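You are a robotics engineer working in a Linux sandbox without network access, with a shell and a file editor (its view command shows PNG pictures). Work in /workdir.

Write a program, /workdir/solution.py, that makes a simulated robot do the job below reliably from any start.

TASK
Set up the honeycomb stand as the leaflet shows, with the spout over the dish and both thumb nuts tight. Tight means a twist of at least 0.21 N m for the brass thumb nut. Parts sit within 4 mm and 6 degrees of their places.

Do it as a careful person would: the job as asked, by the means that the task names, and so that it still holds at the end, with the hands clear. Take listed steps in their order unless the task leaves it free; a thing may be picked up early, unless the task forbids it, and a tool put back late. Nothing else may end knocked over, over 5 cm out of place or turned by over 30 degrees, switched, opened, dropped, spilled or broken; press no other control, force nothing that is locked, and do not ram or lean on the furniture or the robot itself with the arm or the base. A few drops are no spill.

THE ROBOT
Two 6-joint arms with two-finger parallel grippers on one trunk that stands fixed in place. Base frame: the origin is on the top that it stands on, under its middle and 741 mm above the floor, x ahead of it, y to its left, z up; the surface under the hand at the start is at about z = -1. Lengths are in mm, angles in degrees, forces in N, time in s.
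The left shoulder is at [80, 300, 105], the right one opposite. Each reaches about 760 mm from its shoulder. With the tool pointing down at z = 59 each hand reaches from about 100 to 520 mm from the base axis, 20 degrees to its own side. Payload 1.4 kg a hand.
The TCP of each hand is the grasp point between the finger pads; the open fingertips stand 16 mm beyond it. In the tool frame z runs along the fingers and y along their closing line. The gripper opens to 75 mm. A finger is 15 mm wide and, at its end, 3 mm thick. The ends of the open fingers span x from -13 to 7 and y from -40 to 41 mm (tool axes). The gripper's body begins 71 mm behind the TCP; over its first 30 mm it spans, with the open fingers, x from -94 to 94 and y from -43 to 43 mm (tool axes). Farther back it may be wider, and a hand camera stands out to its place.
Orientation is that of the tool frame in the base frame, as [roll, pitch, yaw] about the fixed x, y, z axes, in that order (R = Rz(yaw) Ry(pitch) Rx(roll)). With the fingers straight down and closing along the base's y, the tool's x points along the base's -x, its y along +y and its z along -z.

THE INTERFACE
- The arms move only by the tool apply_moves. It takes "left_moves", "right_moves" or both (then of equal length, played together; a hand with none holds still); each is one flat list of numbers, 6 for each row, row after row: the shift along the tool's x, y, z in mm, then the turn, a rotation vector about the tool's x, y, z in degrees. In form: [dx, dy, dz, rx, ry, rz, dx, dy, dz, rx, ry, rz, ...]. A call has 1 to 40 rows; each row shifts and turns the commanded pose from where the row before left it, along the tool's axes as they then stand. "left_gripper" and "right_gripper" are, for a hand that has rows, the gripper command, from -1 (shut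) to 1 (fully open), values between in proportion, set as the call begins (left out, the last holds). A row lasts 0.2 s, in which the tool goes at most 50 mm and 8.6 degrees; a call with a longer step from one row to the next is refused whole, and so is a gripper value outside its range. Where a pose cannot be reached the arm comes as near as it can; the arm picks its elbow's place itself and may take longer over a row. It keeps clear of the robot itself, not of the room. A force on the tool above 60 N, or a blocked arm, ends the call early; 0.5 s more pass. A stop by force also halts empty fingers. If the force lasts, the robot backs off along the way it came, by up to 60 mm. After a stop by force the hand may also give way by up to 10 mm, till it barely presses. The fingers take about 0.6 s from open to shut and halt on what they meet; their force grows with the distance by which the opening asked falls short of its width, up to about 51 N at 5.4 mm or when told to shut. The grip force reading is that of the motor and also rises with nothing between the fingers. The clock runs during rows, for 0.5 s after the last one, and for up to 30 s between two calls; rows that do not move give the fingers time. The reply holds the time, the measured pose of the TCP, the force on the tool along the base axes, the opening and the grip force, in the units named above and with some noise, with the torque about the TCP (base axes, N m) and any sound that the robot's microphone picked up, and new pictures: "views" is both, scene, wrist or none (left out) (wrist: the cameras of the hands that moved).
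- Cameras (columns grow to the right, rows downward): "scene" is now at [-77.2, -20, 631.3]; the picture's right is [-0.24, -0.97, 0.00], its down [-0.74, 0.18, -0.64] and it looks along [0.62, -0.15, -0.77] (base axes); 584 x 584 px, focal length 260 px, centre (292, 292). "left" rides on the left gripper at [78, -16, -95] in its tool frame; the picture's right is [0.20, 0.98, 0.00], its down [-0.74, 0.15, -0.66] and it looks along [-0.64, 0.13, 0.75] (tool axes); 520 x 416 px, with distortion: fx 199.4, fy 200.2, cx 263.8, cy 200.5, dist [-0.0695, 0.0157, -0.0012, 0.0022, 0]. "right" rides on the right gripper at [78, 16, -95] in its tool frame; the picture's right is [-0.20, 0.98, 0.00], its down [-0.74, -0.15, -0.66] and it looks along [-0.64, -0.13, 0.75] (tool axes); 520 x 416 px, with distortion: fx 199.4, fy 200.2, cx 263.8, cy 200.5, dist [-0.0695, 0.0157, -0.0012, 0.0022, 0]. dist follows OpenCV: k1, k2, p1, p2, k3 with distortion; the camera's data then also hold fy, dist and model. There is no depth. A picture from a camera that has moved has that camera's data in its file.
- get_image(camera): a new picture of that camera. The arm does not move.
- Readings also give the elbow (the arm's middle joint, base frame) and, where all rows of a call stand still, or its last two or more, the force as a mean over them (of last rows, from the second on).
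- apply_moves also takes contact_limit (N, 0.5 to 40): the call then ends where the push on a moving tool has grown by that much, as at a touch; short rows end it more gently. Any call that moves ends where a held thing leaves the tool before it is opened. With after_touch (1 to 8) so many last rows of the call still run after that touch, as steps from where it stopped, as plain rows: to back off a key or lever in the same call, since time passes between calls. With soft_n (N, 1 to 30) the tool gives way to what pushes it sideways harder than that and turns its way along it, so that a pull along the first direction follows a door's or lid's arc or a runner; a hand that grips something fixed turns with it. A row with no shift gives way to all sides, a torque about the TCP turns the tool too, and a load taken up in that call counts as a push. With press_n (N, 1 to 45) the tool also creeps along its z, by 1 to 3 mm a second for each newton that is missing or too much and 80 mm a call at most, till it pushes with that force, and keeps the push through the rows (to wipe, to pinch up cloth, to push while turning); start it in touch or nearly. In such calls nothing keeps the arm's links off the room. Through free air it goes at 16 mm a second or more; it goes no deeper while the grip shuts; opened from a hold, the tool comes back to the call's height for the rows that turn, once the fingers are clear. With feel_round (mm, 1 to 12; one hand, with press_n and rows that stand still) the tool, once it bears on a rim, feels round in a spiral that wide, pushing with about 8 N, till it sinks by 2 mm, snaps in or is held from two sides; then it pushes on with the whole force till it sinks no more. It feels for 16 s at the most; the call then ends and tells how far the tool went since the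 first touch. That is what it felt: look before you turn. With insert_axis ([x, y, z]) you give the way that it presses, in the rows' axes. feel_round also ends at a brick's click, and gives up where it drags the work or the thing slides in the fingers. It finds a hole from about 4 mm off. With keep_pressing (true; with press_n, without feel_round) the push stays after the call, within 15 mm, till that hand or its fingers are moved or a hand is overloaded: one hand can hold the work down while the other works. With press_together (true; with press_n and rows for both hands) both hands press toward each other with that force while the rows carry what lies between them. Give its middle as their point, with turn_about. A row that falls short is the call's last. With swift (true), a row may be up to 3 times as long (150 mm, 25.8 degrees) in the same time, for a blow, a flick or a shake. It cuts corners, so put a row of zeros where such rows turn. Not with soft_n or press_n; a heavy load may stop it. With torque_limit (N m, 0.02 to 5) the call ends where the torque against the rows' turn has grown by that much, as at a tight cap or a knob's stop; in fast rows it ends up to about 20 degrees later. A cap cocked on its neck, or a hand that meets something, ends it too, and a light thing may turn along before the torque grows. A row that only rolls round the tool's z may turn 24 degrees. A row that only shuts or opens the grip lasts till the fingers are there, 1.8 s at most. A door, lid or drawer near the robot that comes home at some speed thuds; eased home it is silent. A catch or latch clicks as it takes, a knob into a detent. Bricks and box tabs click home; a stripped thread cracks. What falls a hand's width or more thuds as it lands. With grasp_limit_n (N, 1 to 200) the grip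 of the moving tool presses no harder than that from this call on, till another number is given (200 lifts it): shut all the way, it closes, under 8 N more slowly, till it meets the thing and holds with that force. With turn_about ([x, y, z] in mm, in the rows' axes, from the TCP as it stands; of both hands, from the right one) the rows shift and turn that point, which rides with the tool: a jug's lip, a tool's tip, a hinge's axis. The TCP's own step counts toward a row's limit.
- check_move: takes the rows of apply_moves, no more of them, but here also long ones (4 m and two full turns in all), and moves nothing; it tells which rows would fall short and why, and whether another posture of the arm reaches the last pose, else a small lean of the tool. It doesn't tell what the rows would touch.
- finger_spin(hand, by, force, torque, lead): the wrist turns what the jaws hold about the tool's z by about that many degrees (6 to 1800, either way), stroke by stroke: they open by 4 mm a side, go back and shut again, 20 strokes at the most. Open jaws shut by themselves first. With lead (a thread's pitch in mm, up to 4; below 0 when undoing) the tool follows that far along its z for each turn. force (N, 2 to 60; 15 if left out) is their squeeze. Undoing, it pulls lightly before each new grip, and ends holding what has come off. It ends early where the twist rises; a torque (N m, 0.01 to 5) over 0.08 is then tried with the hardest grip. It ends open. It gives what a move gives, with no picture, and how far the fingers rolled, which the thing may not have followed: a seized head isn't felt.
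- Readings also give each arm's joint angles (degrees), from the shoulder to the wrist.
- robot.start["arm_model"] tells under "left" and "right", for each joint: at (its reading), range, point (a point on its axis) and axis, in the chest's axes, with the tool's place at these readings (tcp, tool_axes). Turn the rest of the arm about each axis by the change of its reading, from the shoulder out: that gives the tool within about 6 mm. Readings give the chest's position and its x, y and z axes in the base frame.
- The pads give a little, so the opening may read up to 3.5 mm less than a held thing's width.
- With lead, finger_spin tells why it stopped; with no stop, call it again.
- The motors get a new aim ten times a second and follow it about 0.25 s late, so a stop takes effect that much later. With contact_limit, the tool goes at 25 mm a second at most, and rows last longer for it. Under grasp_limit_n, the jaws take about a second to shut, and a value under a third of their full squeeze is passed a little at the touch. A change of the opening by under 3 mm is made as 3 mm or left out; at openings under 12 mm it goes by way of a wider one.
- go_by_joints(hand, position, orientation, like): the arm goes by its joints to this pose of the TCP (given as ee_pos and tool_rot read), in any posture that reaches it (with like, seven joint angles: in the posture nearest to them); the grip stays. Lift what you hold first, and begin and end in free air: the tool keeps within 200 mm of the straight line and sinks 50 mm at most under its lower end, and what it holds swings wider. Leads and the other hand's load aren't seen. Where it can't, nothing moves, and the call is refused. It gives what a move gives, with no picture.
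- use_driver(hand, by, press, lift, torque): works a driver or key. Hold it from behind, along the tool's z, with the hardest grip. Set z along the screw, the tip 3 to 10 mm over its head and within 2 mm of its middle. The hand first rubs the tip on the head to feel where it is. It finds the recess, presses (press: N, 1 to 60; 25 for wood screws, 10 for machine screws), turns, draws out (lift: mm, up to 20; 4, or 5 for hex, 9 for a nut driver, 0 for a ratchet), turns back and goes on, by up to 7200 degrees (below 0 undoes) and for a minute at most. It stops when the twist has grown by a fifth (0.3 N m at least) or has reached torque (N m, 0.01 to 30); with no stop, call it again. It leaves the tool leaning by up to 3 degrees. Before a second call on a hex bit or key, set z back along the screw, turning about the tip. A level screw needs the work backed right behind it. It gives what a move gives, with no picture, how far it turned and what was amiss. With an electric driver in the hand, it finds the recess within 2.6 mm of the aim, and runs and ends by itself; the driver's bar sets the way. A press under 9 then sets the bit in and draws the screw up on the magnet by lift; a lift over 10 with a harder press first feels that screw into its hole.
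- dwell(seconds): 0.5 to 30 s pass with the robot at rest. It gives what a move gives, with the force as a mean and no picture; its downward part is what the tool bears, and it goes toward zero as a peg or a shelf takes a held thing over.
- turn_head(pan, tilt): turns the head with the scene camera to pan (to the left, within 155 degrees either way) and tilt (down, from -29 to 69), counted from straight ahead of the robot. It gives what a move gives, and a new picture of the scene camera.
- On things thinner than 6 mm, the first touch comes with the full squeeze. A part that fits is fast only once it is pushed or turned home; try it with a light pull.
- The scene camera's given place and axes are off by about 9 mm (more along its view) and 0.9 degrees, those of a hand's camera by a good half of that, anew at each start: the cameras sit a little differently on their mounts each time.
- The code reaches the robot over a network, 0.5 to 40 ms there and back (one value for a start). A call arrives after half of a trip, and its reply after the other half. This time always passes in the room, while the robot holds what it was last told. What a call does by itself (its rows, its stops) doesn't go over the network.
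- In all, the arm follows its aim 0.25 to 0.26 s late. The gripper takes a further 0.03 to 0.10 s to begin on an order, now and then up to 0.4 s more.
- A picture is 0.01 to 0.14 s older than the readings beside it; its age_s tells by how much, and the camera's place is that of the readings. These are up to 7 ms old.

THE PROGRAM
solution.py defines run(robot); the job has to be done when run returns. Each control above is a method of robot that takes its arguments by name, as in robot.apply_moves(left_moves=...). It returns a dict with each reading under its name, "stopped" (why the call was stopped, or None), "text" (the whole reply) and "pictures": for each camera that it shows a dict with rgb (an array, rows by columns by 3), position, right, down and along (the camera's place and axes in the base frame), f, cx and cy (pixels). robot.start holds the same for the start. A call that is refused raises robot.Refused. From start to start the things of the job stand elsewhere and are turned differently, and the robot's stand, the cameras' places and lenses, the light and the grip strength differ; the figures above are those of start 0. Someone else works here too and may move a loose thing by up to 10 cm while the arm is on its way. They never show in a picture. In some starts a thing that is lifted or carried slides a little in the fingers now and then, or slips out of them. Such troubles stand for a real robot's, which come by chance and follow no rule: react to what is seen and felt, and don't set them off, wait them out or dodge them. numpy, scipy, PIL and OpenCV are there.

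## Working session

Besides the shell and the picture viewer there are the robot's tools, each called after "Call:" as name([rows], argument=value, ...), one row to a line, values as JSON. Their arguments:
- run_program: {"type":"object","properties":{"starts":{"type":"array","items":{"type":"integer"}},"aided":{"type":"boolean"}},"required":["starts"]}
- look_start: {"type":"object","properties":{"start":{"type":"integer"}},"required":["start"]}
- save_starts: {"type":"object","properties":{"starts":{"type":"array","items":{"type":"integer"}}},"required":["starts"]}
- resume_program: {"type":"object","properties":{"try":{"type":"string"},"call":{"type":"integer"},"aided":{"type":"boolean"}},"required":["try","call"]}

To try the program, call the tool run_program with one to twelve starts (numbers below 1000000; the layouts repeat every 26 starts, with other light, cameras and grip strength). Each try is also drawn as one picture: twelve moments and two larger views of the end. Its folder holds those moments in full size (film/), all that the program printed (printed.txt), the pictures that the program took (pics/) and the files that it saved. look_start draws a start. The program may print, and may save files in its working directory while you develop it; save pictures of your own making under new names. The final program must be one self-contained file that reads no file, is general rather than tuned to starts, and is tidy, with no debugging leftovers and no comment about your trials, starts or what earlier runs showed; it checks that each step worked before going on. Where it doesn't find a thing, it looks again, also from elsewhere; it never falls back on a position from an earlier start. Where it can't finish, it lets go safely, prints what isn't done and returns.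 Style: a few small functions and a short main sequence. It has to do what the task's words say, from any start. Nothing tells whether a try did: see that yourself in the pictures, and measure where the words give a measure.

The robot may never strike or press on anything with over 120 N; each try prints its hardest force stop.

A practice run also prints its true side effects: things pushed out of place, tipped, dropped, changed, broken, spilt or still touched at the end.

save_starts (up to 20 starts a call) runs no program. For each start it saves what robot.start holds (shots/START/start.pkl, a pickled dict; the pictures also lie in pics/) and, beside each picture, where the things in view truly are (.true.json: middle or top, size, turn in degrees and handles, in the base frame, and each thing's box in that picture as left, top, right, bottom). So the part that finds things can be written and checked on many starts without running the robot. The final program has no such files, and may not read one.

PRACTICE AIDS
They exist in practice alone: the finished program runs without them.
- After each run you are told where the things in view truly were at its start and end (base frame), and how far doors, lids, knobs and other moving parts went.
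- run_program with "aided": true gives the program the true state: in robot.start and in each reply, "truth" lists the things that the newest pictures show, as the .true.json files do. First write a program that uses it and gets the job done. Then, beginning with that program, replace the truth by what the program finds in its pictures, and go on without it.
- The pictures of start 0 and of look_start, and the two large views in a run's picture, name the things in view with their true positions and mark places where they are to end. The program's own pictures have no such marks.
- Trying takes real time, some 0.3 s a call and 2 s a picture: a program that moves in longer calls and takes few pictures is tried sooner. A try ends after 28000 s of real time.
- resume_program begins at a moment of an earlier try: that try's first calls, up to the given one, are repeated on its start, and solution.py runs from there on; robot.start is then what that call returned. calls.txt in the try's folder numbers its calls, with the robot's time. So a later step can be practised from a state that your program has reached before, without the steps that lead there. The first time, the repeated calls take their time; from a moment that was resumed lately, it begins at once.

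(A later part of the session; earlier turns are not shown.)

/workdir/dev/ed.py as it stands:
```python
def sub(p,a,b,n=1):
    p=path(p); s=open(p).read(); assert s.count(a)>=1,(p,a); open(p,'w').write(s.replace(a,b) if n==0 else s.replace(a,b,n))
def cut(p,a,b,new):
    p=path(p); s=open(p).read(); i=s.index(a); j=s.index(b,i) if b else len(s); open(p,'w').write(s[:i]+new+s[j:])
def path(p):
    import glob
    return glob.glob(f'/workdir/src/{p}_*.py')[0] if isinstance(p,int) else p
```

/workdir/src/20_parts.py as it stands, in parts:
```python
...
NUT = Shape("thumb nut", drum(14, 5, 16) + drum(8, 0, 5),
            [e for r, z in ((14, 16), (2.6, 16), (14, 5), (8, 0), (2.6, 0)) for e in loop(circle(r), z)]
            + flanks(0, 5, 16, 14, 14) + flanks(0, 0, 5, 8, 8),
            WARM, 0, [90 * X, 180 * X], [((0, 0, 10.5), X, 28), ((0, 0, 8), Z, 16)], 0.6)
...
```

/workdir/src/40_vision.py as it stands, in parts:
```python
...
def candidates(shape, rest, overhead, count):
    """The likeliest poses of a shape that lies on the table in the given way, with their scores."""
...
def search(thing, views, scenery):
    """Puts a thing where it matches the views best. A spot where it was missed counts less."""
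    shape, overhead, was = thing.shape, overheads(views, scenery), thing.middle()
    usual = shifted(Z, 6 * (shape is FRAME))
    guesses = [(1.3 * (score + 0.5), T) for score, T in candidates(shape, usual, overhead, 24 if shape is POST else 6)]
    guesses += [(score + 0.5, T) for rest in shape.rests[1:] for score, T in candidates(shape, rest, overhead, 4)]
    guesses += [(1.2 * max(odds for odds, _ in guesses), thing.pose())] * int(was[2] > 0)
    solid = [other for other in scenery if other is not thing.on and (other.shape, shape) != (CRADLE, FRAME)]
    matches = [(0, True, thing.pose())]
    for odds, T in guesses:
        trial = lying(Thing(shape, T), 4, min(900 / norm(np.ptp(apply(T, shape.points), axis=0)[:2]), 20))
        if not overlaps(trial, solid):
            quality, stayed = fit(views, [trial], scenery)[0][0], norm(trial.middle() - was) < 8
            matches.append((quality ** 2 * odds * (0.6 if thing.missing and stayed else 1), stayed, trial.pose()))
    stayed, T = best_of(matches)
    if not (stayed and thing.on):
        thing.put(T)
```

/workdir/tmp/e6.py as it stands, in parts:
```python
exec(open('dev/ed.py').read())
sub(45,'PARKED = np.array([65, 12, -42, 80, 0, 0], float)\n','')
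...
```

```bash
cd /workdir && cat src/45_room.py src/50_planning.py
```

```text
# ---------------------------------------------------------------- the room

SURVEY = np.array([(0, -10, -15, 80, 0, 0), (-5, 5, -30, 75, -30, -105), (-25, -10, -5, 65, 65, -100),
                   (-45, -5, -15, 75, -25, -105), (-65, -10, -25, 85, 5, -80), (-70, -20, 0, 80, 25, 105),
                   (-30, -15, -13, 85, -10, 10), (65, -15, -15, 75, 0, 105), (70, 15, -30, 75, -70, -105),
                   (65, -5, -15, 80, -35, -90), (25, -10, -5, 85, -40, -90)], float)
GROUPS = (LEAFLET, BASE, FRAME), (BLOCK, BAR, GUTTER), (DISH, NUT, NUT), (POST, POST)


class Room:
    """The robot and what it knows of its surroundings."""

    def __init__(self, robot):
        self.robot, self.head, self.parking, self.busy = robot, Unknown(7, 0.6), PARKED, None
        self.arms = [Arm(self, hand) for hand in SIDE]
        self.things = [Thing(PLATE, arm.seat) for arm in self.arms]

    def call(self, control, **arguments):
        try:
            reply = getattr(self.robot, control)(**arguments)
        except self.robot.Refused as refusal:
            raise Trouble(str(refusal)) from None
        for arm in self.arms:
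            arm.note(reply)
        return reply

    def all(self, *shapes):
        return [thing for thing in self.things if thing.shape in shapes]

    def stand(self):
        """The base and the parts that are on it."""
        return self.all(BASE) + [thing for thing in self.things if isinstance(thing.on, Thing)]

    def placed(self, without=None):
        return [(thing.pose(), thing.shape) for thing in self.things if thing is not without and thing.on not in self.arms]

    def look(self, *arms):
        reply = self.call("apply_moves", views="wrist", **{arm.hand + "_moves": [0] * 6 for arm in arms})
        return [View(reply["pictures"][arm.hand], self.arms, arm) for arm in arms]

    def glance(self, pan, tilt):
        reply = self.call("turn_head", pan=pan, tilt=tilt)
        return [View(reply["pictures"]["scene"], self.arms, mount=self.head)]

    def refit(self, views, thing, *others):
        """Corrects the things' poses and the arms' readings. Gives how well the first thing fits, with what it bears."""
        loose = thing.error.spread >= 2
        thing.error.mean = loose * thing.error.value
        if loose.any() and len(views) > 1:
            hop(views, thing, self.things, slacks(views))
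        fits, counts = fit(views, [thing, *others], self.things, slacks(views))
        counts[1:] *= np.array([other.on is thing for other in others], bool)
        return np.average(fits, weights=counts) if counts.sum() > 15 else 1

    def confirm(self, views, thing, *others):
        """Like refit, but insists that the thing is there."""
        free = [t.error for t in (thing, *others)] + slacks(views)
        before = [u.value for u in free]
        if self.refit(views, thing, *others) < 0.55:
            restore(free, before)
            thing.missing = thing.on not in self.arms
            raise Trouble(f"the {thing.shape.name} is not where it was")

    def rise(self):
        """Lifts both hands straight up from where they start, leaning them no more than needed."""
        for arm in self.arms:
            F = frames(arm.hand, arm.aim)
            leaning = F[6] @ turned(F[1, :3, 1] @ F[6, :3, :3], -np.arange(60))
            q = angles(arm.hand, shifted(Z, np.linspace(0, 330 - F[6, 2, 3], 16))[:, None] @ leaning)
            arm.play(q[np.arange(16), (leeway(q) > 0).argmax(1)])
            arm.play(ramp(arm.goal, SURVEY[-1] * MIRROR[arm.hand]))

    def look_round(self, share=0):
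        """Pictures the table from all sides and high above. With a share, the hands stop that much short of each spot."""
        views, spots = self.glance(0, 58), np.vstack([SURVEY[0], SURVEY[1:] - share * np.diff(SURVEY, axis=0)])
        for arm in self.arms:
            for q in [] if arm.load else spots * MIRROR[arm.hand]:
                arm.slack = Unknown(*SLACK)
                arm.play(ramp(arm.goal, q), 75)
                views += self.look(arm)
            views += self.glance(25 * SIDE[arm.hand], 50)
        return views

    def survey(self, views, groups, unknowns=()):
        """Looks for each group of things in turn, and calibrates the unknowns on all that is found."""
        pairs, free = landmarks(views), [*unknowns, *slacks(views)]
        for tolerance in (20, 12, 8, 5, 3, 2, 1.4, 1, 1, 0.8):
            advance(free, np.linalg.solve(*landmark_terms(pairs, free, tolerance)))
        known = [thing for thing in self.things if thing not in sum(groups, [])]
        for group in groups:
            for thing in group:
                search(thing, views, [t for t in known if not (t.on and thing.shape is BASE)])
                known.append(thing)
                if thing.shape is FRAME and not self.all(CRADLE):
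                    known.append(Thing(CRADLE, shifted(Z, -6) @ thing.pose()))
            loose = [lying(t, 5, 3 if t.shape is POST else 1) for t in known if not t.on and t.shape not in (PLATE, LEAFLET)]
            fits = fit(views, loose, known, free, lambda more: landmark_terms(pairs, more, 0.8), (0.16, 0.16, 0, 0))[0]
        for thing in sum(groups, []):
            thing.missing = dict(zip(loose, fits)).get(thing, 1) < 0.5
        self.things = known
        for arm in self.arms:
            arm.goal = arm.stance.joints()

    def explore(self):
        """Calibrates arms and cameras, and finds everything on the table."""
        self.rise()
        groups = [[Thing(shape) for shape in group] for group in GROUPS]
        self.survey(self.look_round(), groups, [u for arm in self.arms for u in (arm.foot, arm.offsets, arm.mount)] + [self.head])

    def find_missing(self):
        """Looks round for what is missing, and again from elsewhere. A doubtful match is left to the closer look before the grasp."""
        views = []
        for share in (0, 0.35, 0.7):
            missing = [thing for thing in self.things if thing.missing]
            if missing:
                views += self.look_round(share)
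                self.survey(views, [missing])
        for thing in self.things:
            thing.missing = False
# ---------------------------------------------------------------- planning

BACK, LIFT = 45, 35


def gaps(centres, radii, placed, spheres):
    """How far spheres are from the table, placed shapes and other spheres, up to 50."""
    points, gap = centres.reshape(-1, 3), np.minimum(centres[..., 2], radii + 50).ravel()
    groups = np.array_split(spheres, len(spheres) // 16 + 1)
    middles = [apply(T, shape.centre) for T, shape in placed] + [group[:, :3].mean(0) for group in groups]
    apart = cdist(middles, points)
    for (T, shape), far in zip(placed, apart):
        near = np.flatnonzero(far - shape.radius < gap)
        if len(near):
            gap[near] = np.minimum(gap[near], box_gaps(points[near], T @ shape.solids, shape.halves))
    for group, middle, far in zip(groups, middles[len(placed):], apart[len(placed):]):
        near = np.flatnonzero(far - (norm(group[:, :3] - middle) + group[:, 3]).max() < gap)
        gap[near] = np.minimum(gap[near], (cdist(group[:, :3], points[near]) - group[:, 3:]).min(0))
    return gap.reshape(centres.shape[:-1]) - radii


def arm_gaps(centres, radii, placed, spheres):
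    """Like gaps, for an arm's spheres. The hand also keeps off its own upper arm, though at need it may come close."""
    gap = gaps(centres, radii, placed, np.vstack([POLE + (0, 0, 0, 14), *spheres]))
    hand = slice(-sum(map(len, LIMBS.values())))
    for k in range(-len(LIMBS[1]) - 2, 0):
        apart = norm(centres[:, hand] - centres[:, k, None]) - radii[hand] - radii[k]
        gap[:, hand] = np.minimum(gap[:, hand], np.maximum(apart - 8, 0.3 * apart + 5))
    return gap[:, :-1]


def route(arm, goal, opening):
    """Joint angles between which the arm can go straight to the goal, clear of everything."""
    placed, others, ends = arm.room.placed(), [arm.other.body(load=arm.other.load)], np.array([arm.goal, goal])

    def clearance(q):
        return arm_gaps(*arm.spheres(q, opening, arm.load), placed, others)

    def farthest(a, b):
        """How far the way from a to b is free. Near its two ends, the route may be as tight as they are."""
        steps = np.linspace(a, b, int(norm((b - a) * LEVERS) / 12) + 2)[1:]
        for q in np.array_split(steps, len(steps) // 12 + 1):
            needed = (tight + (margin / 80) ** 2 * np.maximum(cdist(q * LEVERS, ends * LEVERS) + 4 * margin - 120, 0)[..., None]).min(1)
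            free = (clearance(q) > np.minimum(needed, margin)).all(1) & (arm.leeway(q) > min(1, *arm.leeway(ends)) - 0.1)
            if not free.all():
                return np.vstack([a, q])[free.argmin()]
            a = q[-1]
        return b

    def grow(tree, target):
        way = tree[norm(([way[-1] for way in tree] - target) * LEVERS).argmin()]
        tree.append(way + [farthest(way[-1], target)])
        return tree[-1][-1]

    def shorten(way):
        nodes, short = [q for a, b in zip(way, way[1:]) for q in np.linspace(a, b, 4)[1:]], way[:1]
        while nodes:
            k = next((k for k in reversed(range(len(nodes))) if farthest(short[-1], nodes[k]) is nodes[k]), 0)
            nodes, short = nodes[k + 1:], short + [nodes[k]]
        return short

    tight, trees, margin = np.minimum(clearance(ends), 0.8 * clearance(ends)) - 1, ([[ends[0]]], [[goal]]), 30
    for attempt in range(1200):
        spread = RNG.uniform(5, 70) * RNG.normal((0, -0.4, -0.3, 0, 0, 0), 4 / LEVERS)
        target = ends[0] + np.clip(RNG.uniform(-0.4, 1.4), 0, 1) * (goal - ends[0]) + spread
        if attempt % 6 in (1, 2):
            target = arm.solve(shifted(Z, RNG.uniform(0, 10) ** 2) @ arm.frames(ends[attempt % 2])[6] @ shifted(Z, -RNG.uniform(0, 11) ** 2))
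        node = grow(trees[attempt % 2], np.clip(target, *(RANGE.T + arm.offsets.value + [[2], [-2]])) if attempt else goal)
        if grow(trees[1 - attempt % 2], node) is node:
            return shorten(shorten(trees[1][-1] + trees[0][-1][-2::-1])[::-1])
        margin *= 0.9988
    raise NoWay("no free path")


@functools.cache
def grasps(shape):
    """Tool poses in a part's frame that leave the hand clear of it, their widths, and what speaks against them."""
    found = []
    for (centre, across, width), flip, shallow in itertools.product(shape.pinches, BOTH, (0, 1)):
        turn = Rotation.align_vectors([flip * np.array(across)], [Y])[0].as_rotvec(degrees=True)
        G = pose(centre, turn) @ turned(Y, np.arange(0, 360, 5 if shape is NUT else 10)) @ shifted(Z, -10 * shallow)
        for hand in SIDE:
            centres, radii = hand_spheres(hand, width + 10)
            gap = box_gaps(apply(G, centres).reshape(-1, 3), shape.solids, shape.halves).reshape(len(G), len(radii)) - radii
            G = G[(gap > np.where(centres[:, 2] < -65, 8, 0)).all(1)]
        found += [(T, width, 0.6 * shallow) for T in G]
    return [np.array(column) for column in zip(*found)]


class Station:
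    """A pose in which a part is taken or let go, the poses it is held in beside that, and the cost of using it."""

    def __init__(self, kind, T, lift, cost=0, swing=0):
        self.kind, self.T, self.cost = kind, T, cost
        self.grace = 1.5 if kind == "start" else 0.5  # what was planned for a later grip must still pass when it is due
        self.held = shifted(Z, np.linspace(0, lift, int(lift / 30) + 1 + (lift > 0))) @ T
        if swing:
            self.held = np.vstack([T @ turned(Z, [swing, swing / 2]), self.held])


def headroom(room, thing):
    """How far a thing has to be lifted to come free."""
    heights = np.arange(LIFT, 170, 15)
    points = apply(shifted(Z, heights) @ thing.pose(), thing.shape.points)
    return heights[(gaps(points, np.zeros(points.shape[1]), room.placed(thing), POLE).min(1) > 12).argmax()]


def free_spots(room, thing):
    """Poses in which a thing can stand on the table, between the other things and clear of them."""
    shape, placed = thing.shape, room.placed(thing)
    spots = RNG.dirichlet(np.full(len(placed), 0.15), 1200) @ np.array([T[:3, 3] * (1, 1, 0) for T, _ in placed])
    poses = pose(spots, np.outer(RNG.uniform(0, 360, len(spots)), Z)) @ shape.rests[0]
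    around = apply(poses, shape.points[::3]) * (1, 1, 0) + 60 * Z
    raised = [(shifted(Z, 54) @ T, other) for T, other in placed]
    return poses[gaps(around, np.zeros(around.shape[1]), raised, POLE).min(1) > 35][:150]


def waystations(room, thing):
    """Spots on the table for a new grip, and poses in the air for a hand-over. A nut is stood on its rim instead."""
    shape, spots = thing.shape, free_spots(room, thing)
    stations = [Station("table", T, LIFT, 3 + shape.centre[2] / 12) for T in spots]
    if shape is NUT:
        return stations + [Station("table", shape.grounded(T @ turned(X, tip)), LIFT, 6 + abs(tip - 93) / 6)
                           for T in spots for tip in (80, 90, 105)]
    turns = np.vstack([Rotation.random(170, RNG).as_rotvec(degrees=True), np.outer(RNG.uniform(0, 360, 80), Z)])
    aloft = pose(RNG.uniform((220, -130, 150), (480, 130, 430), (250, 3)), turns) @ pose(-shape.centre)
    return stations + [Station("air", T, 0, 3 + 200 / shape.radius) for T in aloft]


class Plan:
    """Finds the cheapest chain of grasps that takes a part to one of its goals."""

    def __init__(self, room, thing, goals, between):
        self.room, self.thing, self.goals, self.between = room, thing, goals, between
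        self.G, self.widths, self.flaws = grasps(thing.shape)
        if thing.on in room.arms:
            self.G = np.vstack([self.G, [inv(thing.local())]])
            self.widths, self.flaws = np.r_[self.widths, thing.on.opening], np.r_[self.flaws, 0]
        self.costs, self.checked = {}, set()
        self.hands = [hand_spheres(hand, np.minimum(self.widths + 24, 75)) for hand in SIDE]
        marks = apply(self.G, [(0, 0, 0), (-40, 0, -60), (-44, 0, -130), (80, 0, -105)])
        sizes = (20, 58, 50, 40)
        self.clash = np.any([cdist(marks[:, i], marks[:, j]) < sizes[i] + sizes[j] for i in range(4) for j in range(4)], 0)

    def rough(self, station):
        """Cost of each arm and grasp at a station, judged by reach, height and balance alone."""
        if station not in self.costs:
            tools, shape = station.T @ self.G, self.thing.shape
            spare = np.array([arm.leeway(arm.solve(tools)) for arm in self.room.arms])
            low = tools[:, 2, 3] + [((centres @ tools[:, 2, :3, None])[..., 0] - radii).min(1) for centres, radii in self.hands]
            torque = shape.weight * norm((tools[:, :3, 3] - apply(station.T, shape.centre))[:, :2])
            self.costs[station] = np.where((spare > 2 - station.grace) & (low > 0.5 - station.grace), 3 * np.exp(-spare / 5) + (torque / 100) ** 2 + self.flaws, np.inf)
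        return self.costs[station]

    def postures(self, station, a, g):
        """Joint angles and spheres of an arm while it uses grasps at a station."""
        arm, G = self.room.arms[a], self.G[g][:, None]
        tools = np.concatenate([station.held @ G, station.T @ G @ shifted(Z, [-BACK / 3, -BACK * 2 / 3])], 1)
        opening = np.minimum(self.widths[g] + (12 if station.kind == "goal" else 24), 75)
        q = arm.solve(tools)
        centres, radii = arm.spheres(q.reshape(-1, 6), opening.repeat(q.shape[1]))
        return q, centres, radii, 1.5 + 0.07 * np.maximum(norm(centres - tools[..., :3, 3].reshape(-1, 1, 3)) - 20, 0)

    def check(self, station, a, g, partner=()):
        """Adds what the way in and out and the surroundings cost, and gives the sum of that."""
        g = [k for k in g if (station, a, k, *partner) not in self.checked]
        if not g:
            return 0
        self.checked.update((station, a, k, *partner) for k in g)
        q, centres, radii, wanted = self.postures(station, a, g)
        other = self.room.arms[1 - a]
        others = [other.body(other.berth, 75)]
        others += [other.body(other.solve(station.T @ self.G[h]), min(self.widths[h] + 24, 75)) for h in partner]
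        gap = arm_gaps(centres, radii, self.room.placed(self.thing), others)
        clear = ((gap + station.grace) / wanted[:, :-1]).reshape(len(g), -1).min(1)
        spare = self.room.arms[a].leeway(q).min(1)
        extra = np.where((spare > 0) & (clear > 0), 5 * np.exp(-np.abs(spare) / 2) + 8 * np.exp(-2.5 * np.abs(clear)), np.inf)
        self.costs[station][a, g] += extra
        return extra.sum()

    def exact(self, station):
        for a, costs in enumerate(self.rough(station)):
            self.check(station, a, np.flatnonzero(costs < np.inf))
        return self.costs[station]

    def extend(self, value, chains):
        """Allows one more change of grip. Gives, for each arm and grasp, the cost still to come and its chain."""
        better, longer = value.copy(), dict(chains)
        for station in self.between:
            costs = self.rough(station)
            onward = costs + value + station.cost
            for a in (0, 1):
                b = 1 - a if station.kind == "air" else onward.min(1).argmin()
                old, new = np.flatnonzero(costs[a] + onward[b].min() < better[a]), np.flatnonzero(onward[b] < np.inf)
                if len(old):
                    totals = np.where(self.clash[old][:, new] & (station.kind == "air"), np.inf, costs[a, old, None] + onward[b, new])
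                    for g, total, h in zip(old, totals.min(1), new[totals.argmin(1)]):
                        if total < better[a, g]:
                            better[a, g], longer[a, g] = total, [(station, b, h)] + chains[b, h]
        return better, longer

    def chain(self):
        """The stations in turn, each with the arm and the grasp that hold the part from there on."""
        thing, lift = self.thing, headroom(self.room, self.thing)
        starts = [Station("start", thing.pose() @ way, lift) for way in (NUT.ways if thing.shape is NUT else [np.eye(4)])]
        if thing.on in self.room.arms:
            firsts = np.full((1, 2, len(self.G)), np.inf)
            firsts[0, self.room.arms.index(thing.on), -1] = 0
        else:
            firsts = np.array([self.exact(start) for start in starts])
        first, last = firsts.min(0), np.array([self.exact(goal) + goal.cost for goal in self.goals])
        direct = {(a, g): [(self.goals[k], a, g)] for (a, g), k in np.ndenumerate(last.argmin(0))}
        best, total = None, np.inf
        for patience in np.linspace(1.5, 20, 200):
            value, chains = last.min(0), direct
            for changes in (1, 2, 3):
                if (first + value).min() > first.min() + last.min() + 4 * changes:
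                    value, chains = self.extend(value, chains)
            a, g = np.unravel_index((first + value).argmin(), value.shape)
            cost, chain = (first + value)[a, g], [(starts[firsts[:, a, g].argmin()], a, g)] + chains[a, g]
            if total <= cost + patience:
                break
            for (_, a, g), (station, b, h) in zip(chain, chain[1:-1]):
                cost += self.check(station, a, [g], (h,) * (station.kind == "air"))
                cost += self.check(station, b, [h], (g,) * (station.kind == "air"))
            if cost < total:
                best, total = chain, cost
        self.total = total
        if not best:
            raise NoWay("no way to grasp it and bring it there")
        return [(station, self.room.arms[a], self.G[g], self.widths[g]) for station, a, g in best]
```

```bash
cd /workdir && cat src/60_handling.py src/70_assembly.py; cat tmp/rs.py
```

```text
# ---------------------------------------------------------------- handling

IN_HAND = (4, 0.8, 4, 1.2, 4, 1.8)  # a thing may slide and swivel between the pads, but hardly tip


def travel(arm, goal, opening=None):
    """Moves the arm through free air, and sets the fingers on the way."""
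    ways = [route(arm, goal, max(opening or 0, arm.opening)) for _ in range(3 if arm.load else 1)]
    way = min(ways, key=lambda w: norm(np.diff(w, axis=0) * LEVERS).sum())
    path = np.vstack([ramp(a, b, 28 if arm.load else 40) for a, b in zip(way, way[1:])])
    path += np.outer(np.linspace(1, 0, len(path)), arm.trim)
    arm.trim, arm.slack = np.zeros(6), Unknown(*2.5 * SLACK)
    if opening:
        arm.play(path[:len(path) // 2 + 1])
        path = path[len(path) // 2:]
    arm.play(path, opening)
    if arm.load:
        arm.weigh()


def park(arm):
    if not np.allclose(arm.goal, arm.berth):
        travel(arm, arm.berth)


def watch(arm, points, views=(), avoid=()):
    """Takes a picture of the points from close by, and from another side than the given views."""
    room, target, q = arm.room, points.mean(0), RNG.uniform(*RANGE.T, (80000, 6))
    C = arm.frames(q)[:, 6] @ MOUNT[arm.hand]
    ahead, away, far = C[:, :3, 2], unit(C[:, :3, 3] - target), norm(C[:, :3, 3] - target)
    merit = (arm.leeway(q) > 4) * (norm(ahead + away) < 0.55) * (far > 110 + 0.6 * norm(points - target).max())
    merit = merit * np.clip(0.4 + 2 * away[:, 2], 0, 1) / (far + 0.04 * norm((q - arm.goal) * LEVERS))
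    for view in views:
        merit *= 0.15 + norm(np.cross(away, unit(view.chain()[0][:3, 3] - target)))
    best = np.argsort(-merit)[:np.count_nonzero(merit)]
    if len(best):
        others = [arm.other.body(load=arm.other.load), *avoid]
        best = best[arm_gaps(*arm.spheres(q[best], arm.opening), room.placed(), others).min(1) > 28][:50]
    solids, spheres = [(t.pose(), t.shape) for t in room.things], np.c_[arm.other.spheres(arm.other.goal, arm.other.opening)]
    for k in best:
        sight = points - C[k, :3, 3]
        reach = free_length(C[k, :3, 3], unit(sight), solids, np.vstack([spheres, np.c_[arm.spheres(q[k], arm.opening)] + (0, 0, 0, 4)]))
        merit[k] *= np.mean((reach > norm(sight) - 1) & (unit(sight) @ ahead[k] > 0.7))
    for k in best[np.argsort(-merit[best])[:3]]:
        with contextlib.suppress(NoWay):
            travel(arm, q[k])
            return room.look(arm)
    return []


def grip(arm, width, force=200):
    arm.send([arm.aim], 0, grasp_limit_n=force)
    if arm.opening > width + 0.5:
        arm.send([arm.aim] * 2)
    if not max(width - 6, EMPTY) < arm.opening < width + 4:
        raise Trouble("the fingers did not get hold of it")


def release(arm, by=14):
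    """Takes the strain out of the arm where it stands, and opens the fingers."""
    arm.send(np.linspace(arm.aim, arm.read, 3)[1:])
    arm.goal, arm.trim = arm.stance.joints(), -arm.slack.value
    arm.send([arm.aim], arm.opening + by)
    if arm.load:
        arm.load.put(arm.load.pose())


def back_off(arm):
    path = arm.solve(arm.pose() @ shifted(Z, np.linspace(0, -BACK * 2 / 3, 6)))
    arm.play(path[np.minimum.accumulate(arm.leeway(path)) > min(arm.leeway(path[0]), 0) - 3])


def sweep(arm, tools):
    """The room that an arm and its load will need at some tool poses."""
    return [arm.body(q, 75, arm.load) for q in arm.solve(np.array(tools))]


def take(arm, thing, G, width):
    """Takes a thing from where it lies or from the other hand."""
    room, giver = arm.room, thing.on
    backs = arm.solve(thing.pose() @ G @ shifted(Z, np.linspace(-BACK, -BACK / 2, 6)))
    travel(arm, backs[np.minimum(arm.leeway(backs), 2).argmax()], min(width + 24, 75))
    room.confirm(room.look(*room.arms) if giver else room.look(arm), thing if giver else lying(thing, 3, 3))
    for back in (22, 8, 0):
        arm.anchor()
        arm.glide(thing.pose() @ G @ shifted(Z, -back))
    thing.missing = not giver
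    grip(arm, width)
    held = shifted(Z, 0 if giver else headroom(room, thing)) @ arm.pose()
    thing.put(inv(G), arm, IN_HAND)
    thing.missing = False
    arm.glide(held, 6)
    if giver:
        release(giver)
        back_off(giver)
    arm.weigh()
    arm.glide(held, 6)
    with contextlib.suppress(Trouble):
        room.confirm(room.look(arm), thing)


def put_down(thing, T):
    arm, room = thing.on, thing.on.room
    tools = shifted(Z, (LIFT, 0)) @ T @ inv(thing.local())
    travel(arm, arm.solve(tools[0]))
    views = room.look(arm)
    room.refit(views + watch(arm.other, apply(thing.pose(), thing.shape.points), views, sweep(arm, tools)), thing)
    for height in (15, 5, -4):
        arm.anchor()
        arm.glide(shifted(Z, height) @ T @ inv(thing.local()), 4)
    release(arm)
    thing.put(thing.shape.settled(T))
    back_off(arm)
    room.confirm(room.look(*room.arms), lying(thing, 4, 4))


def plan(room, thing, goals, between):
    """A chain of grasps to one of the goals. Failing that, it tries more waystations, then a farther berth."""
    for parking in (room.parking, FAR_BACK):
        with contextlib.suppress(NoWay):
            return Plan(room, thing, goals, between).chain()
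        between += waystations(room, thing) + waystations(room, thing)
        room.parking = parking
    return Plan(room, thing, goals, between).chain()


def bring(room, thing, goals):
    """Gets the thing into a hand that can take it to one of the goals, and gives that goal."""
    between = waystations(room, thing)
    for _ in range(8):
        (start, arm, G, width), (station, taker, H, breadth), *_ = plan(room, thing, goals, between)
        park(arm.other)
        if thing.on is not arm:
            thing.put(start.T)
            take(arm, thing, G, width)
        elif station in goals:
            return station
        elif station.kind == "table":
            put_down(thing, station.T)
        else:
            travel(arm, arm.solve(station.T @ G))
            take(taker, thing, H, breadth)
    raise Trouble("it does not come to lie right in the fingers")


def withdraw(room, keep=False):
    """Lets go of what is not carried, puts down what is unless it is to be kept, and parks the free arms."""
    for arm in room.arms:
        if arm.load and arm.opening < EMPTY:
            arm.load.missing = True
            arm.load.put(NOWHERE)
    for arm in sorted(room.arms, key=lambda a: a.load is not None):
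        thing = arm.load
        if thing and keep and not any(other.missing for other in room.things):
            continue
        with contextlib.suppress(Trouble):
            if thing:
                spots = [Station("table", shifted(Z, drop) @ T, LIFT, drop / 2)
                         for T, drop in zip(free_spots(room, thing), 15 * (0, 0, 8, 20))]
                put_down(thing, bring(room, thing, spots).T)
            elif arm_gaps(*arm.spheres(arm.goal[None], 75), room.placed(), []).min() < 15:
                release(arm)
                back_off(arm)
        for _ in range(3):
            with contextlib.suppress(Trouble):
                park(arm)


def persist(room, step, part):
    """Carries out a step, starting afresh after each mishap."""
    room.parking = PARKED
    for attempt in range(10):
        try:
            room.find_missing()
            return step(room, part)
        except Trouble as trouble:
            print(f"{part.shape.name}: {trouble}")
            room.busy.mishaps.append(room.busy.goal)
            withdraw(room, keep=attempt % 2 == 0)
    raise Trouble("too many mishaps")
# ---------------------------------------------------------------- assembling

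HOVER, SEAT, SOCKETS = 12, pose((-4, 0, 202)), pose([(110, 29, 9), (-110, 29, 9)], [180 * Z, 0 * Z])
CATCH, THREAD = 30, 2160  # a nut's turn till it has caught, and till it is down on the bar; the pitch is 1 mm
TWIST = 0.4  # N m, enough above the 0.21 asked to make up for the noise of the reading


class Place:
    """Where a part belongs on another, how far it slides down to get there, and the spots that have to mate."""

    def __init__(self, shape, on, T, depth, marks, drops=(0,)):
        self.shape, self.on, self.T, self.depth, self.marks, self.drops = shape, on, T, depth, apply(T, marks), drops
        self.thing, self.ways = None, shape.ways
        if shape is BAR:
            self.ways = np.vstack([self.ways, self.ways @ pose(2 * shape.centre, 180 * X)])

    def middle(self):
        return apply(self.on.pose() @ self.T, self.shape.centre)

    def goals(self):
        """For each way the part can go in: its station, its final pose, and how far it has to slide by itself."""
        return {Station("goal", self.on.pose() @ self.T @ shifted(Z, drop) @ way, self.depth + HOVER - drop, drop / 3,
                        -CATCH * (self.shape is NUT)): (self.T @ way, drop) for way in self.ways for drop in self.drops}


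def around(r, z, *spots):
    return [(x + r * c, y + r * s, z) for x, y in spots or [(0, 0)] for c, s in circle(1)]


def leaflet(room):
    """The places of the parts, in the leaflet's order."""
    base, drops = room.all(BASE)[0], (0, 10, 20, 35, 50)
    return [Place(DISH, base, pose((0, -42, 27.5)), 7, around(32, 8)),
            *[Place(POST, base, T, 19, around(26, 22)) for T in SOCKETS],
            Place(GUTTER, base, pose((0, 8, 75)), 138, around(8, 128, (104, 21), (-104, 21)), drops),
            Place(FRAME, base, pose((0, 29, 97)), 116, around(8, 106, (104, 0), (-104, 0)), drops),
            Place(BAR, base, pose((0, 29, 199)), 19, around(5, 18, (114, 0), (-114, 0)), (0, 5, 12)),
            *[Place(NUT, post, SEAT @ shifted(Z, THREAD / 360), 1, around(5, 1) + around(16, 24)) for post in room.all(POST)]]


class Fitting:
    """A held part over its place, watched by both hands."""

    def __init__(self, room, place):
        goals = place.goals()
        self.home, self.drop = goals[bring(room, place.thing, list(goals))]
        self.room, self.place, self.thing, self.arm, self.aside = room, place, place.thing, place.thing.on, (0, 0)

    def tool(self, height, turn=0):
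        return self.place.on.pose() @ pose((*self.aside, height)) @ self.home @ turned(Z, turn) @ inv(self.thing.local())

    def miss(self):
        """How far the mating spots of the part are from where they end."""
        spots = self.place.marks - self.place.depth * Z
        return apply(inv(self.place.on.pose()) @ self.thing.pose() @ inv(self.home), spots) - spots

    def height(self):
        return self.miss()[:, 2].mean()

    def measure(self, anew):
        """Finds how the part lies in the fingers and where the stand is; anew, the other hand picks new viewpoints."""
        room, arm, place = self.room, self.arm, self.place
        views = room.look(arm) if anew else room.look(*room.arms)
        avoid = sweep(arm, [self.tool(height, turn) for height in np.arange(0, place.depth, 35)
                            for turn in {0, -CATCH * (place.shape is NUT)}])
        whole, marks = apply(self.thing.pose(), place.shape.points), apply(place.on.pose(), place.marks)
        for points in (whole, marks, marks) * anew:
            views += watch(arm.other, points, views, avoid)
        base, *parts = room.stand()
        room.confirm(views, lying(base, 3, 1), *parts)
        room.confirm(views, self.thing, base, *parts)

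    def settle(self, height):
        """Brings the part to rest over its place. Tells whether it got near enough."""
        for _ in range(6):
            self.arm.anchor()
            self.arm.glide(self.tool(height), 3)
            astray = norm((self.miss() - (*self.aside, height)) * (1, 1, 0.25)).max()
            if astray < 0.9:
                break
        return astray < 3.5

    def wiggle(self):
        """Presses on the part, harder each time, and turns it to and fro. Tells whether it sank."""
        height, angle = self.height(), 250 / norm(np.ptp(self.place.marks, axis=0))
        for effort in (0.6, 1):
            turns = effort * angle * np.array([0, 0.6, 0, -0.6, 0, 1, 0, -1, 0])
            self.arm.play(self.arm.solve(self.tool(height - 5 * effort, turns)), push=3 * effort)
            if self.height() < height - 2.5:
                return True
        return False

    def slide_in(self, attempt):
        """Lowers the part till it is held up. Tells whether it is then seen to be far enough in."""
        depth, aim, wiggles = self.place.depth, np.inf, 2
        if not self.settle(depth + 4):
            return False
        while aim > self.drop - 4:
            aim = max(self.height() - 11, self.drop - 4)
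            self.arm.glide(self.tool(aim), 3.5)
            if self.height() < max(aim, self.drop) + 4:
                self.arm.anchor(0.4)
            elif wiggles and self.wiggle():
                wiggles -= 1
            else:
                break
        enough = min(self.drop + min(depth / 2, 12 + 8 * attempt), depth - 2.5)
        if self.height() < enough:
            self.measure(False)
        return self.height() < enough + 1

    def catch_thread(self):
        """Presses the nut on the stud and turns it. Tells whether it then withstands a light pull."""
        arm = self.arm
        if not self.settle(3.5):
            return False
        for turn in (0, -CATCH):
            arm.glide(self.tool(-1, turn), 2, push=2.5)
        low = self.height()
        arm.glide(self.tool(10, -CATCH), 2)
        return self.height() < max(low + 4, 7)

    def join(self):
        """Tries to get the part in, each time a little farther from where the hole is seen, and lets go of it."""
        arm, place = self.arm, self.place
        travel(arm, arm.solve(self.tool(place.depth + HOVER)))
        for attempt in range(9):
            self.measure(attempt % 3 == 0)
            self.aside = apply(turned(Z, 137.5 * attempt), X * attempt ** 0.5)[:2]
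            if self.catch_thread() if place.shape is NUT else self.slide_in(attempt):
                release(arm)
                self.thing.put(self.home, place.on, (0.3, 0.25) if place.shape in (POST, NUT) else (1, 0.6))
                return back_off(arm)
            arm.glide(self.tool(place.depth + HOVER), 5)
        raise Trouble("it does not go in")


def nut_grip(nut, lean, turns):
    """Tool poses that pinch a nut with the very fingertips, clear of the bar."""
    slant = pose(4 * np.sin(np.radians(lean)) * X, (180 - lean) * Y)
    return pose(nut.middle() + 3 * Z) @ turned(Z, turns) @ slant @ pose((-1.5, 0, -11.5))


def longest_stroke(room, nut):
    """The arm, its lean, and the first and last bearing of the longest turn that it can give the nut."""
    turns, strokes = np.arange(720, 0, -2.5), []
    for arm, lean in itertools.product(room.arms, range(-60, 76, 5)):
        q = arm.solve(shifted(Z, -3) @ nut_grip(nut, lean, turns))
        centres, radii = arm.spheres(q, 46)
        spare = arm_gaps(centres, radii, room.placed(nut), [arm.other.body(arm.other.berth)])
        free = (arm.leeway(q) > 2.5) & (spare > 0.06 * norm(centres - nut.middle())[:, :-1]).all(1)
        stretch = turns[max(np.split(np.arange(len(turns)), np.flatnonzero(~free)), key=len)[1:]]
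        if len(stretch) > 6:
            half = min(np.ptp(stretch), 125) / 2
            strokes.append((half - abs(lean) / 100, arm, lean, stretch.mean() + half, stretch.mean() - half))
    if not strokes:
        raise Trouble("no hand can turn it")
    return best_of(strokes)


def tighten(room, nut):
    """Screws the nut down stroke by stroke, till it stops a fresh grip at once with the full twist."""
    arm, lean, first, last = longest_stroke(room, nut)

    def arc(a, b, step, lift=0):
        return arm.solve(shifted(Z, lift) @ nut_grip(nut, lean, np.linspace(a, b, int(abs(b - a) / step) + 2)))

    park(arm.other)
    bearing, stiff = first, False
    travel(arm, arm.solve(nut_grip(nut, lean, (first + last) / 2) @ shifted(Z, -20)), 46)
    views = room.look(arm)
    arm.play(arc((first + last) / 2, first, 5, 6))
    room.confirm(views + room.look(arm), nut, *[thing for thing in room.stand() if thing is not nut])
    for _ in range(int(1.3 * THREAD / (first - last)) + 4):
        arm.trim = -arm.slack.value
        arm.play(arc(bearing, first, 7.8, 3))
        arm.anchor()
        arm.play(arc(first, first, 1))
        left = 360 * (nut.local() - SEAT)[2, 3]
        gentle = stiff or left < first - last + 400
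        grip(arm, 28, 200 if gentle else 20)
        begun, was_stiff, stiff = arm.pose(), stiff, False
        try:
            arm.play(arc(first, last, 3 if gentle else 7.8), torque_limit=TWIST)
        except Trouble as stop:
            if "torque" not in str(stop):
                raise
            stiff = True
        turn = twist(arm.pose() @ inv(begun))[5]
        arm.send([arm.aim], 46)
        bearing = first + turn
        nut.put(shifted(Z, max(turn, -left) / 360) @ nut.local(), nut.on)
        if stiff and was_stiff and turn > -45:
            nut.put(SEAT, nut.on)
            return back_off(arm)
    raise Trouble("it does not get tight")


def inspect(room, place):
    """Checks that a part sits in its place, from more sides if in doubt. The gutter may droop till the frame is on it."""
    thing, views = place.thing, room.look(*room.arms)
    home, spread = thing.local(), thing.error.spread
    for arm in (None, *room.arms):
        if arm:
            views += watch(arm, apply(thing.pose(), thing.shape.points), views[2:])
        quality = room.refit(views, thing.doubt(2, 2, 4, 2, 2, 2), *[t for t in room.stand() if t is not thing])
        seen, shift = thing.pose(), thing.middle() - apply(place.on.pose() @ home, thing.shape.centre)
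        tilt = norm(thing.error.value[3:5 + bool(thing.shape.period)])
        thing.put(home, place.on, spread)
        if quality > 0.65 and norm(shift) < 4.5 and tilt < (8 if thing.shape is GUTTER else 5):
            return
    if thing.shape is not NUT:
        thing.put(seen)
    thing.missing = quality <= 0.55
    raise Trouble("it does not sit right")


def find_groove(room, post):
    """Looks at a post's top from close by, to tell which side its groove is on."""
    views = []
    for arm in sorted(2 * room.arms, key=lambda a: abs(norm(a.seat[:3, 3] - post.middle()) - 380)):
        if len(views) < 2:
            park(arm.other)
            views += watch(arm, apply(post.pose(), POST_TOP.edges[:, :3]), views)
    room.confirm(views, lying(post, 3, 3))
    ways = post.pose() @ turned(Z, (0, 180))
    post.put(max(ways, key=lambda T: fit(views, [Thing(POST_TOP, T)], room.things, rounds=[0])[0]))


def make_way(room, thing):
    """If the posts will bar the way to a part once they stand, moves it to where both hands can get at it."""
    later, base = copy.copy(room), room.all(BASE)[0]
    later.things = [t for t in room.things if t.shape is not POST] + [Thing(POST, base.pose() @ T) for T in SOCKETS]
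    cost, start = Plan(later, thing, [], []).exact, Station("start", thing.pose(), LIFT)
    if cost(start).min() > Plan(room, thing, [], []).exact(start).min() + 8:
        later.things += room.all(POST)
        spots = [Station("table", T, LIFT) for T in free_spots(later, thing)]
        for spot in spots:
            spot.cost = np.minimum(cost(spot).min(1), 20).sum()
        put_down(thing, bring(room, thing, spots).T)


def install(room, place):
    """Gets a part to sit in its place."""
    if not place.thing or place.thing.on is not place.on:
        free = [thing for thing in room.all(place.shape) if thing not in room.stand()]
        place.thing = min(free, key=lambda thing: (not thing.on, norm(thing.middle() - place.middle())))
        if place.shape is POST and not place.thing.on:
            find_groove(room, place.thing)
        Fitting(room, place).join()
    if place.shape is NUT:
        tighten(room, place.thing)
    inspect(room, place)


def run(robot):
    room, left = Room(robot), None
    try:
        room.explore()
        for thing in room.all(GUTTER, FRAME, BAR, NUT):
            persist(room, make_way, thing)
        left = leaflet(room)
        while left:
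            persist(room, install, left[0])
            left.pop(0)
    except Trouble as trouble:
        print(f"Not done ({trouble}):", ", ".join(place.shape.name for place in left) if left else "all of it")
    withdraw(room)
exec(open('dev/lib.py').read())
for a in sys.argv[1:]:
    run,n=a.split('/'); room,views,(groups,)=pickle.load(open(f'runs/{run}/survey_{n}.pkl','rb')); t=groups[0][0]; t0=time.time()
    room.survey(views,groups)
    def rep(s): print(a,t.shape.name,s,t.middle().round(),'tilt',round(np.degrees(np.arccos(t.pose()[2,2]*.99999))),fit(views,[t.doubt(.1,.1)],room.things,rounds=[0]),f'{time.time()-t0:.0f}s',flush=True)
    rep('flat')
    for k in range(2):
        hop(views,t.doubt(5,600/t.shape.radius),room.things); rep('free')
```

```bash
cd /workdir && cat dev/lib.py dev/res.sh dev/mk.sh dev/s.sh; ls dev; ls runs | tail -15; cat tmp/wt.py tmp/wt2.py
```

```text
import os; os.environ['OMP_NUM_THREADS']='1'; os.environ['OPENBLAS_NUM_THREADS']='1'
import glob,sys,pickle,time,types
sys.path.insert(0,'/workdir/dev')
for _f in sorted(glob.glob('/workdir/src/[0-9]*.py')): exec(compile(open(_f).read(),_f,'exec'))
from mont import montage
import layouts
np.set_printoptions(precision=2,suppress=True,linewidth=200)
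NAMES={'honeycomb stand base':BASE,'grooved post':POST,'honey dish':DISH,'honey gutter':GUTTER,'honeycomb frame':FRAME,'top bar':BAR,'brass thumb nut':NUT,'comb holder':CRADLE,'post holder':BLOCK,'honeycomb stand leaflet':LEAFLET}
def true_things(L):
    out={}
    for t in L:
        if t['name'] in NAMES:
            sh=NAMES[t['name']]; T=pose(t['centre'][:2]+[6*(sh is FRAME)],Z*t['yaw'])@pose((0,49*(sh is LEAFLET),0))@sh.rests[int(t['tilt']==90)]
            if not any(o.shape is sh and norm((o.pose()-T)[:3,3])<5 for o in out): out[Thing(sh,T)]=1
    return list(out)
def load_survey(run):
    run='/workdir/runs/'+run
    if os.path.exists(run+'/survey.pkl'):
        room,views=pickle.load(open(run+'/survey.pkl','rb')); s=int(run.split('start')[1])%26
        for v in views: del v.png
        return room,views,true_things([t for n,r in replies(run[14:]).items() if n<56 for t in r[2].get('truth',[])]+layouts.things(s))
    L=pickle.load(open(run+'/log.pkl','rb')); room=Room(types.SimpleNamespace(start=L[0])); views=[]
    for r in L:
        for a in room.arms: a.note(r)
        for c,p in r['pictures'].items():
            if r is not L[0] or c=='scene': views.append(View(p,room.arms,{a.hand:a for a in room.arms}.get(c),room.head))
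    return room,views,true_things([t for r in L for t in r['truth']])
def yaw(T): return np.degrees(np.arctan2(T[1,0],T[0,0]))
def compare(things,truth):
    m=[min([o for o in truth if o.shape is t.shape] or [t],key=lambda o:norm(o.middle()-t.middle())) for t in things]
    cen=lambda L:np.array([t.middle()[:2]@(1,1j) for t in L]); a,b=cen(things),cen(m); ok=(abs(a-b)<25)&[t.shape not in(LEAFLET,PLATE) for t in things]
    r=((b[ok]-b[ok].mean())*np.conj(a[ok]-a[ok].mean())).sum(); sc=abs(r)/(abs(a[ok]-a[ok].mean())**2).sum(); r/=abs(r); e=(a-a[ok].mean())*r*sc+b[ok].mean()-b
    return sc,[(t,abs(d),(yaw(t.pose())+np.angle(r,1)-yaw(o.pose())+t.shape.period/2)%max(t.shape.period,1e-9)-t.shape.period/2) for t,o,d in zip(things,m,e)]
def draw(view,things,scale=2,scenery=()):
    im=cv2.resize(view.rgb,None,fx=scale,fy=scale,interpolation=cv2.INTER_CUBIC); C=view.chain()[0]; B=view.blockers({*things,*scenery})
    for t in things:
        for u in outline(view,C,t.chain(view)[0],t.shape,B)[1]: cv2.circle(im,tuple(np.rint(((u+.5)*scale-.5)*16).astype(int).tolist()),14,(255,0,255) if isinstance(t.on,Arm) else (0,255,0),-1,cv2.LINE_AA,4)
    return im
def crop(view,things,at,size=110,scale=4,scenery=()):
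    u,ok=view.project(apply(inv(view.chain()[0]),np.array([at],float))); im=draw(view,things,scale,scenery)
    return cv2.getRectSubPix(im,(size*scale,size*scale),tuple(np.clip(u[0],0,600)*scale))
exec(open('/workdir/dev/harness.py').read())
def load_fit(run,n): return pickle.load(open(f'/workdir/runs/{run}/fit_{n if "_" in str(n) else str(n)+"_0"}.pkl','rb'))
def replies(run):
    f=open(f'/workdir/runs/{run}/replies.pkl','rb'); out={}
    try:
        while 1: r=pickle.load(f); out[r[0]]=r[1:]
    except EOFError: return out
def show(run,ns,out='tmp/v.png',scale=1.3,cols=3,all_things=False,zoom=None):
    ims=[]
    for n in ns:
        room,views,things,tr,res=load_fit(run,n)
        for v in views:
            if zoom: im=crop(v,list(things),zoom[0](room,things),zoom[1],zoom[2],room.things)
            else: im=draw(v,room.things if all_things else list(things),scale,room.things)
            cv2.putText(im,f'{n} {v.arm.hand if v.arm else "scene"}',(4,16),0,.6,(255,255,0),2); ims.append(im)
    sheet(ims,out,cols)
def sheet(ims,out='tmp/v.png',cols=3):
    h,w=max(i.shape[0] for i in ims),max(i.shape[1] for i in ims); cols=min(cols,len(ims)); M=np.zeros((h*-(-len(ims)//cols),w*cols,3),np.uint8)
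    for k,i in enumerate(ims): M[k//cols*h:k//cols*h+i.shape[0],k%cols*w:k%cols*w+i.shape[1]]=i
    cv2.imwrite(out,M[...,::-1])
def load_survey2(run,n=55):
    room,views,a=pickle.load(open(f'/workdir/runs/{run}/survey_{n}.pkl','rb')); s=int(run.split('start')[1])%26
    return room,views,a,true_things([t for k,r in replies(run).items() if n-55<k<=n for t in r[2].get('truth',[])]+layouts.things(s)*(n==55))
#!/bin/bash
# dev/res.sh RUN call steps | dev/res.sh (no resume)
cd /workdir; if [ -z "$1" ]; then R="None,9"; else R="('$1',$2),${3:-9}"; fi
sed -i "s/^RESUME,STEPS=.*/RESUME,STEPS=$R/" tmp/full.py; dev/mk.sh tmp/full.py
#!/bin/bash
# dev/mk.sh exp.py : src + harness + experiment -> solution.py
cd /workdir; python3 - "$@" <<'P'
import glob,sys
files=sorted(glob.glob('src/[0-9]*.py'))+(['dev/harness.py']+sys.argv[1:] if sys.argv[1:] else [])
open('solution.py','w').write('\n\n'.join(open(f).read().strip()+'\n' for f in files))
P
python3 -m py_compile solution.py && wc -l solution.py
#!/bin/bash
# summary of a batch
for d in /workdir/runs/$1_start*; do r=$(basename $d); echo "== $r $(grep -c notin $d/out.txt) notin, $(grep -c 'wiggle True' $d/out.txt)/$(grep -c wiggle $d/out.txt) wiggles"; /workdir/dev/o.sh $r | grep -E 'PRINT|FINAL|Error|TEXT [^s]|found' | sed -E 's/ [0-9]+r\]/]/; s/approached as far as the arm can: row [0-9]+//; s/; the commanded pose is now the measured one//; s/\.0\b//g' | cut -c1-${2:-250}; done
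collect.py
ed.py
explore_common.py
fitmodel.py
harness.py
kin.py
kin0.py
layouts.py
lib.py
measure.py
mk.sh
mont.py
o.sh
r.py
res.sh
s.sh
sfm.py
w.sh
025_start3
025_start4
025_start5
025_start6
026_start5
027_start19
027_start20
027_start21
027_start23
027_start25
027_start56
027_start59
027_start64
027_start69
027_start76
exec(open('dev/lib.py').read())
room,views,things,tr,res=load_fit('027_start25','369_0'); arm=room.arms[1]; o=arm.other
for t in room.things: print(t.shape.name,t.middle().round(),end='; ')
print()
_g=arm_gaps
def arm_gaps(*a):
    g=_g(*a)
    if len(g)>30: print('cands',len(g),(g.min(1)>28).sum(),np.sort(g.min(1))[-5:],np.bincount(g.argmin(1))[-22:])
    return g
def travel(a,q):
    t0=time.time()
    try: route(a,q,a.opening); print('ok',q)
    except NoWay: print('noway',q,time.time()-t0); raise
room.look=lambda *a:[1]
T=arm.pose(); avoid=sweep(arm,[shifted(Z,-13)@T])
print(watch(o,apply(arm.load.pose(),NUT.points),views,avoid))
exec(open('dev/lib.py').read())
room,views,things,tr,res=load_fit('027_start59','551_0'); arm=room.arms[0]; R=replies('027_start59')
for n in (552,553,554,555):
    arm.note(R[n][2]); c,r=arm.spheres(arm.stance.joints()[None],40)
    g=gaps(c,r,room.placed(things[0]),POLE)[0]; print(n,g[-16:].round()); 
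print(c[0,-16:].round()[5:11].tolist(),[(t.shape.name,t.middle().round()) for t in room.all(BAR,NUT)])
room,views,things,tr,res=load_fit('027_start20','202_0')
for arm in room.arms:
    g=arm_gaps(*arm.spheres(arm.goal[None],arm.opening,arm.load),room.placed(),[arm.other.body(load=arm.other.load)])[0]
    print(arm.hand,arm.goal,arm.leeway(arm.goal),arm.opening,np.sort(g)[:8],g.argsort()[:8],len(g))
    for k in range(4):
        t0=time.time()
        try: print(len(route(arm,arm.berth,arm.opening)),time.time()-t0)
        except NoWay: print('noway',time.time()-t0)
```

```bash
cd /workdir && python3 - <<'E'
exec(open('dev/ed.py').read())
sub(40,'''    guesses += [(score + 0.5, T) for rest in shape.rests[1:] for score, T in candidates(shape, rest, overhead, 4)]
''','''    if shape is NUT:
        guesses += [(odds / 1.3, T @ way @ NUT.rests[1]) for odds, T in guesses[:2] for way in NUT.ways[::2]]
    guesses += [(score + 0.5, T) for rest in shape.rests[1:] for score, T in candidates(shape, rest, overhead, 4)]
''')
E
(timeout 550 python3 tmp/rs.py 027_start21/627 027_start19/538 024_start6/386 > tmp/rs1.txt 2>&1 &) ; timeout 500 python3 tmp/wt.py; timeout 200 python3 tmp/wt2.py; sleep 60; cat tmp/rs1.txt
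```

```text
arm plate [ 60. 300.   6.]; arm plate [  60. -300.    6.]; leaflet [732. 178. 133.]; base [273. 147.  17.]; comb frame [271. 118. 149.]; comb holder [457. 438.  11.]; post holder [335. 471.  14.]; top bar [272. 119. 205.]; gutter [272. 142.  86.]; dish [277. 188.  44.]; thumb nut [156. 124. 240.]; thumb nut [481. 189.   8.]; post [161. 128. 113.]; post [380. 108. 113.]; 
cands 45 2 [ 1.56  2.36 17.99 31.12 50.  ] [0 0 0 0 0 0 2 1 0 0 0 0 0 0 0 0 0 0 0 3 0 5]
noway [-131.52  -38.83   27.2    81.21   45.2  -114.87] 3.5335755348205566
ok [ 16.72 -60.67  53.67  39.96 -62.31 109.63]
[1]
552 [50. 50. 28. 50. 50. 34. 11. 24. 50. 50. 50. 50. 50. 50. 50. 47.]
553 [50. 50. 22. 50. 50. 34.  4. 14. 49. 50. 50. 50. 50. 50. 50. 47.]
554 [50. 50. 22. 50. 50. 35.  3. 10. 45. 50. 50. 50. 50. 50. 50. 47.]
555 [50. 50. 22. 50. 50. 35.  3. 10. 45. 50. 50. 50. 50. 50. 50. 47.]
[[328.0, -119.0, 235.0], [297.0, -74.0, 244.0], [266.0, -29.0, 254.0], [235.0, 15.0, 263.0], [204.0, 60.0, 273.0], [84.0, 237.0, 143.0]] [('thumb nut', array([339., -24., 219.])), ('thumb nut', array([ 450., -177.,    8.])), ('top bar', array([351.,  90., 205.]))]
left [-39.76   1.82  26.5  -47.95   8.41   2.94] 42.99527552511143 45.7 [-1.71 -0.88 -0.64  0.42  0.92  1.79  1.85  2.07] [21 10  9 33 34 20 60 59] 193
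noway 4.093207597732544
noway 4.345362186431885
4 0.6520788669586182
4 3.0242226123809814
right [ 26.33  12.63 -35.19  34.39  29.92  -5.38] 25.5819868831926 35.6 [-2.51 -1.09 -0.1   0.05  0.48  0.91  1.17  1.25] [21 18  3 20  2 19  1  0] 95
noway 3.7486650943756104
noway 3.6683783531188965
noway 3.8790392875671387
noway 3.863050937652588
027_start21/627 thumb nut flat [470. 300.  13.] tilt 90 (array([0.63]), array([193])) 13s
027_start21/627 thumb nut free [470. 300.  13.] tilt 91 (array([0.6]), array([193])) 18s
027_start21/627 thumb nut free [470. 299.  13.] tilt 91 (array([0.65]), array([205])) 22s
027_start19/538 thumb nut flat [416. 177.   8.] tilt 180 (array([0.85]), array([208])) 13s
027_start19/538 thumb nut free [416. 177.   9.] tilt 178 (array([0.92]), array([208])) 18s
027_start19/538 thumb nut free [416. 177.   9.] tilt 177 (array([0.89]), array([207])) 22s
024_start6/386 comb frame flat [390. -51.  12.] tilt 90 (array([1.]), array([2286])) 11s
024_start6/386 comb frame free [390. -51.  13.] tilt 90 (array([1.]), array([2282])) 17s
024_start6/386 comb frame free [390. -51.  13.] tilt 90 (array([1.]), array([2282])) 23s
```

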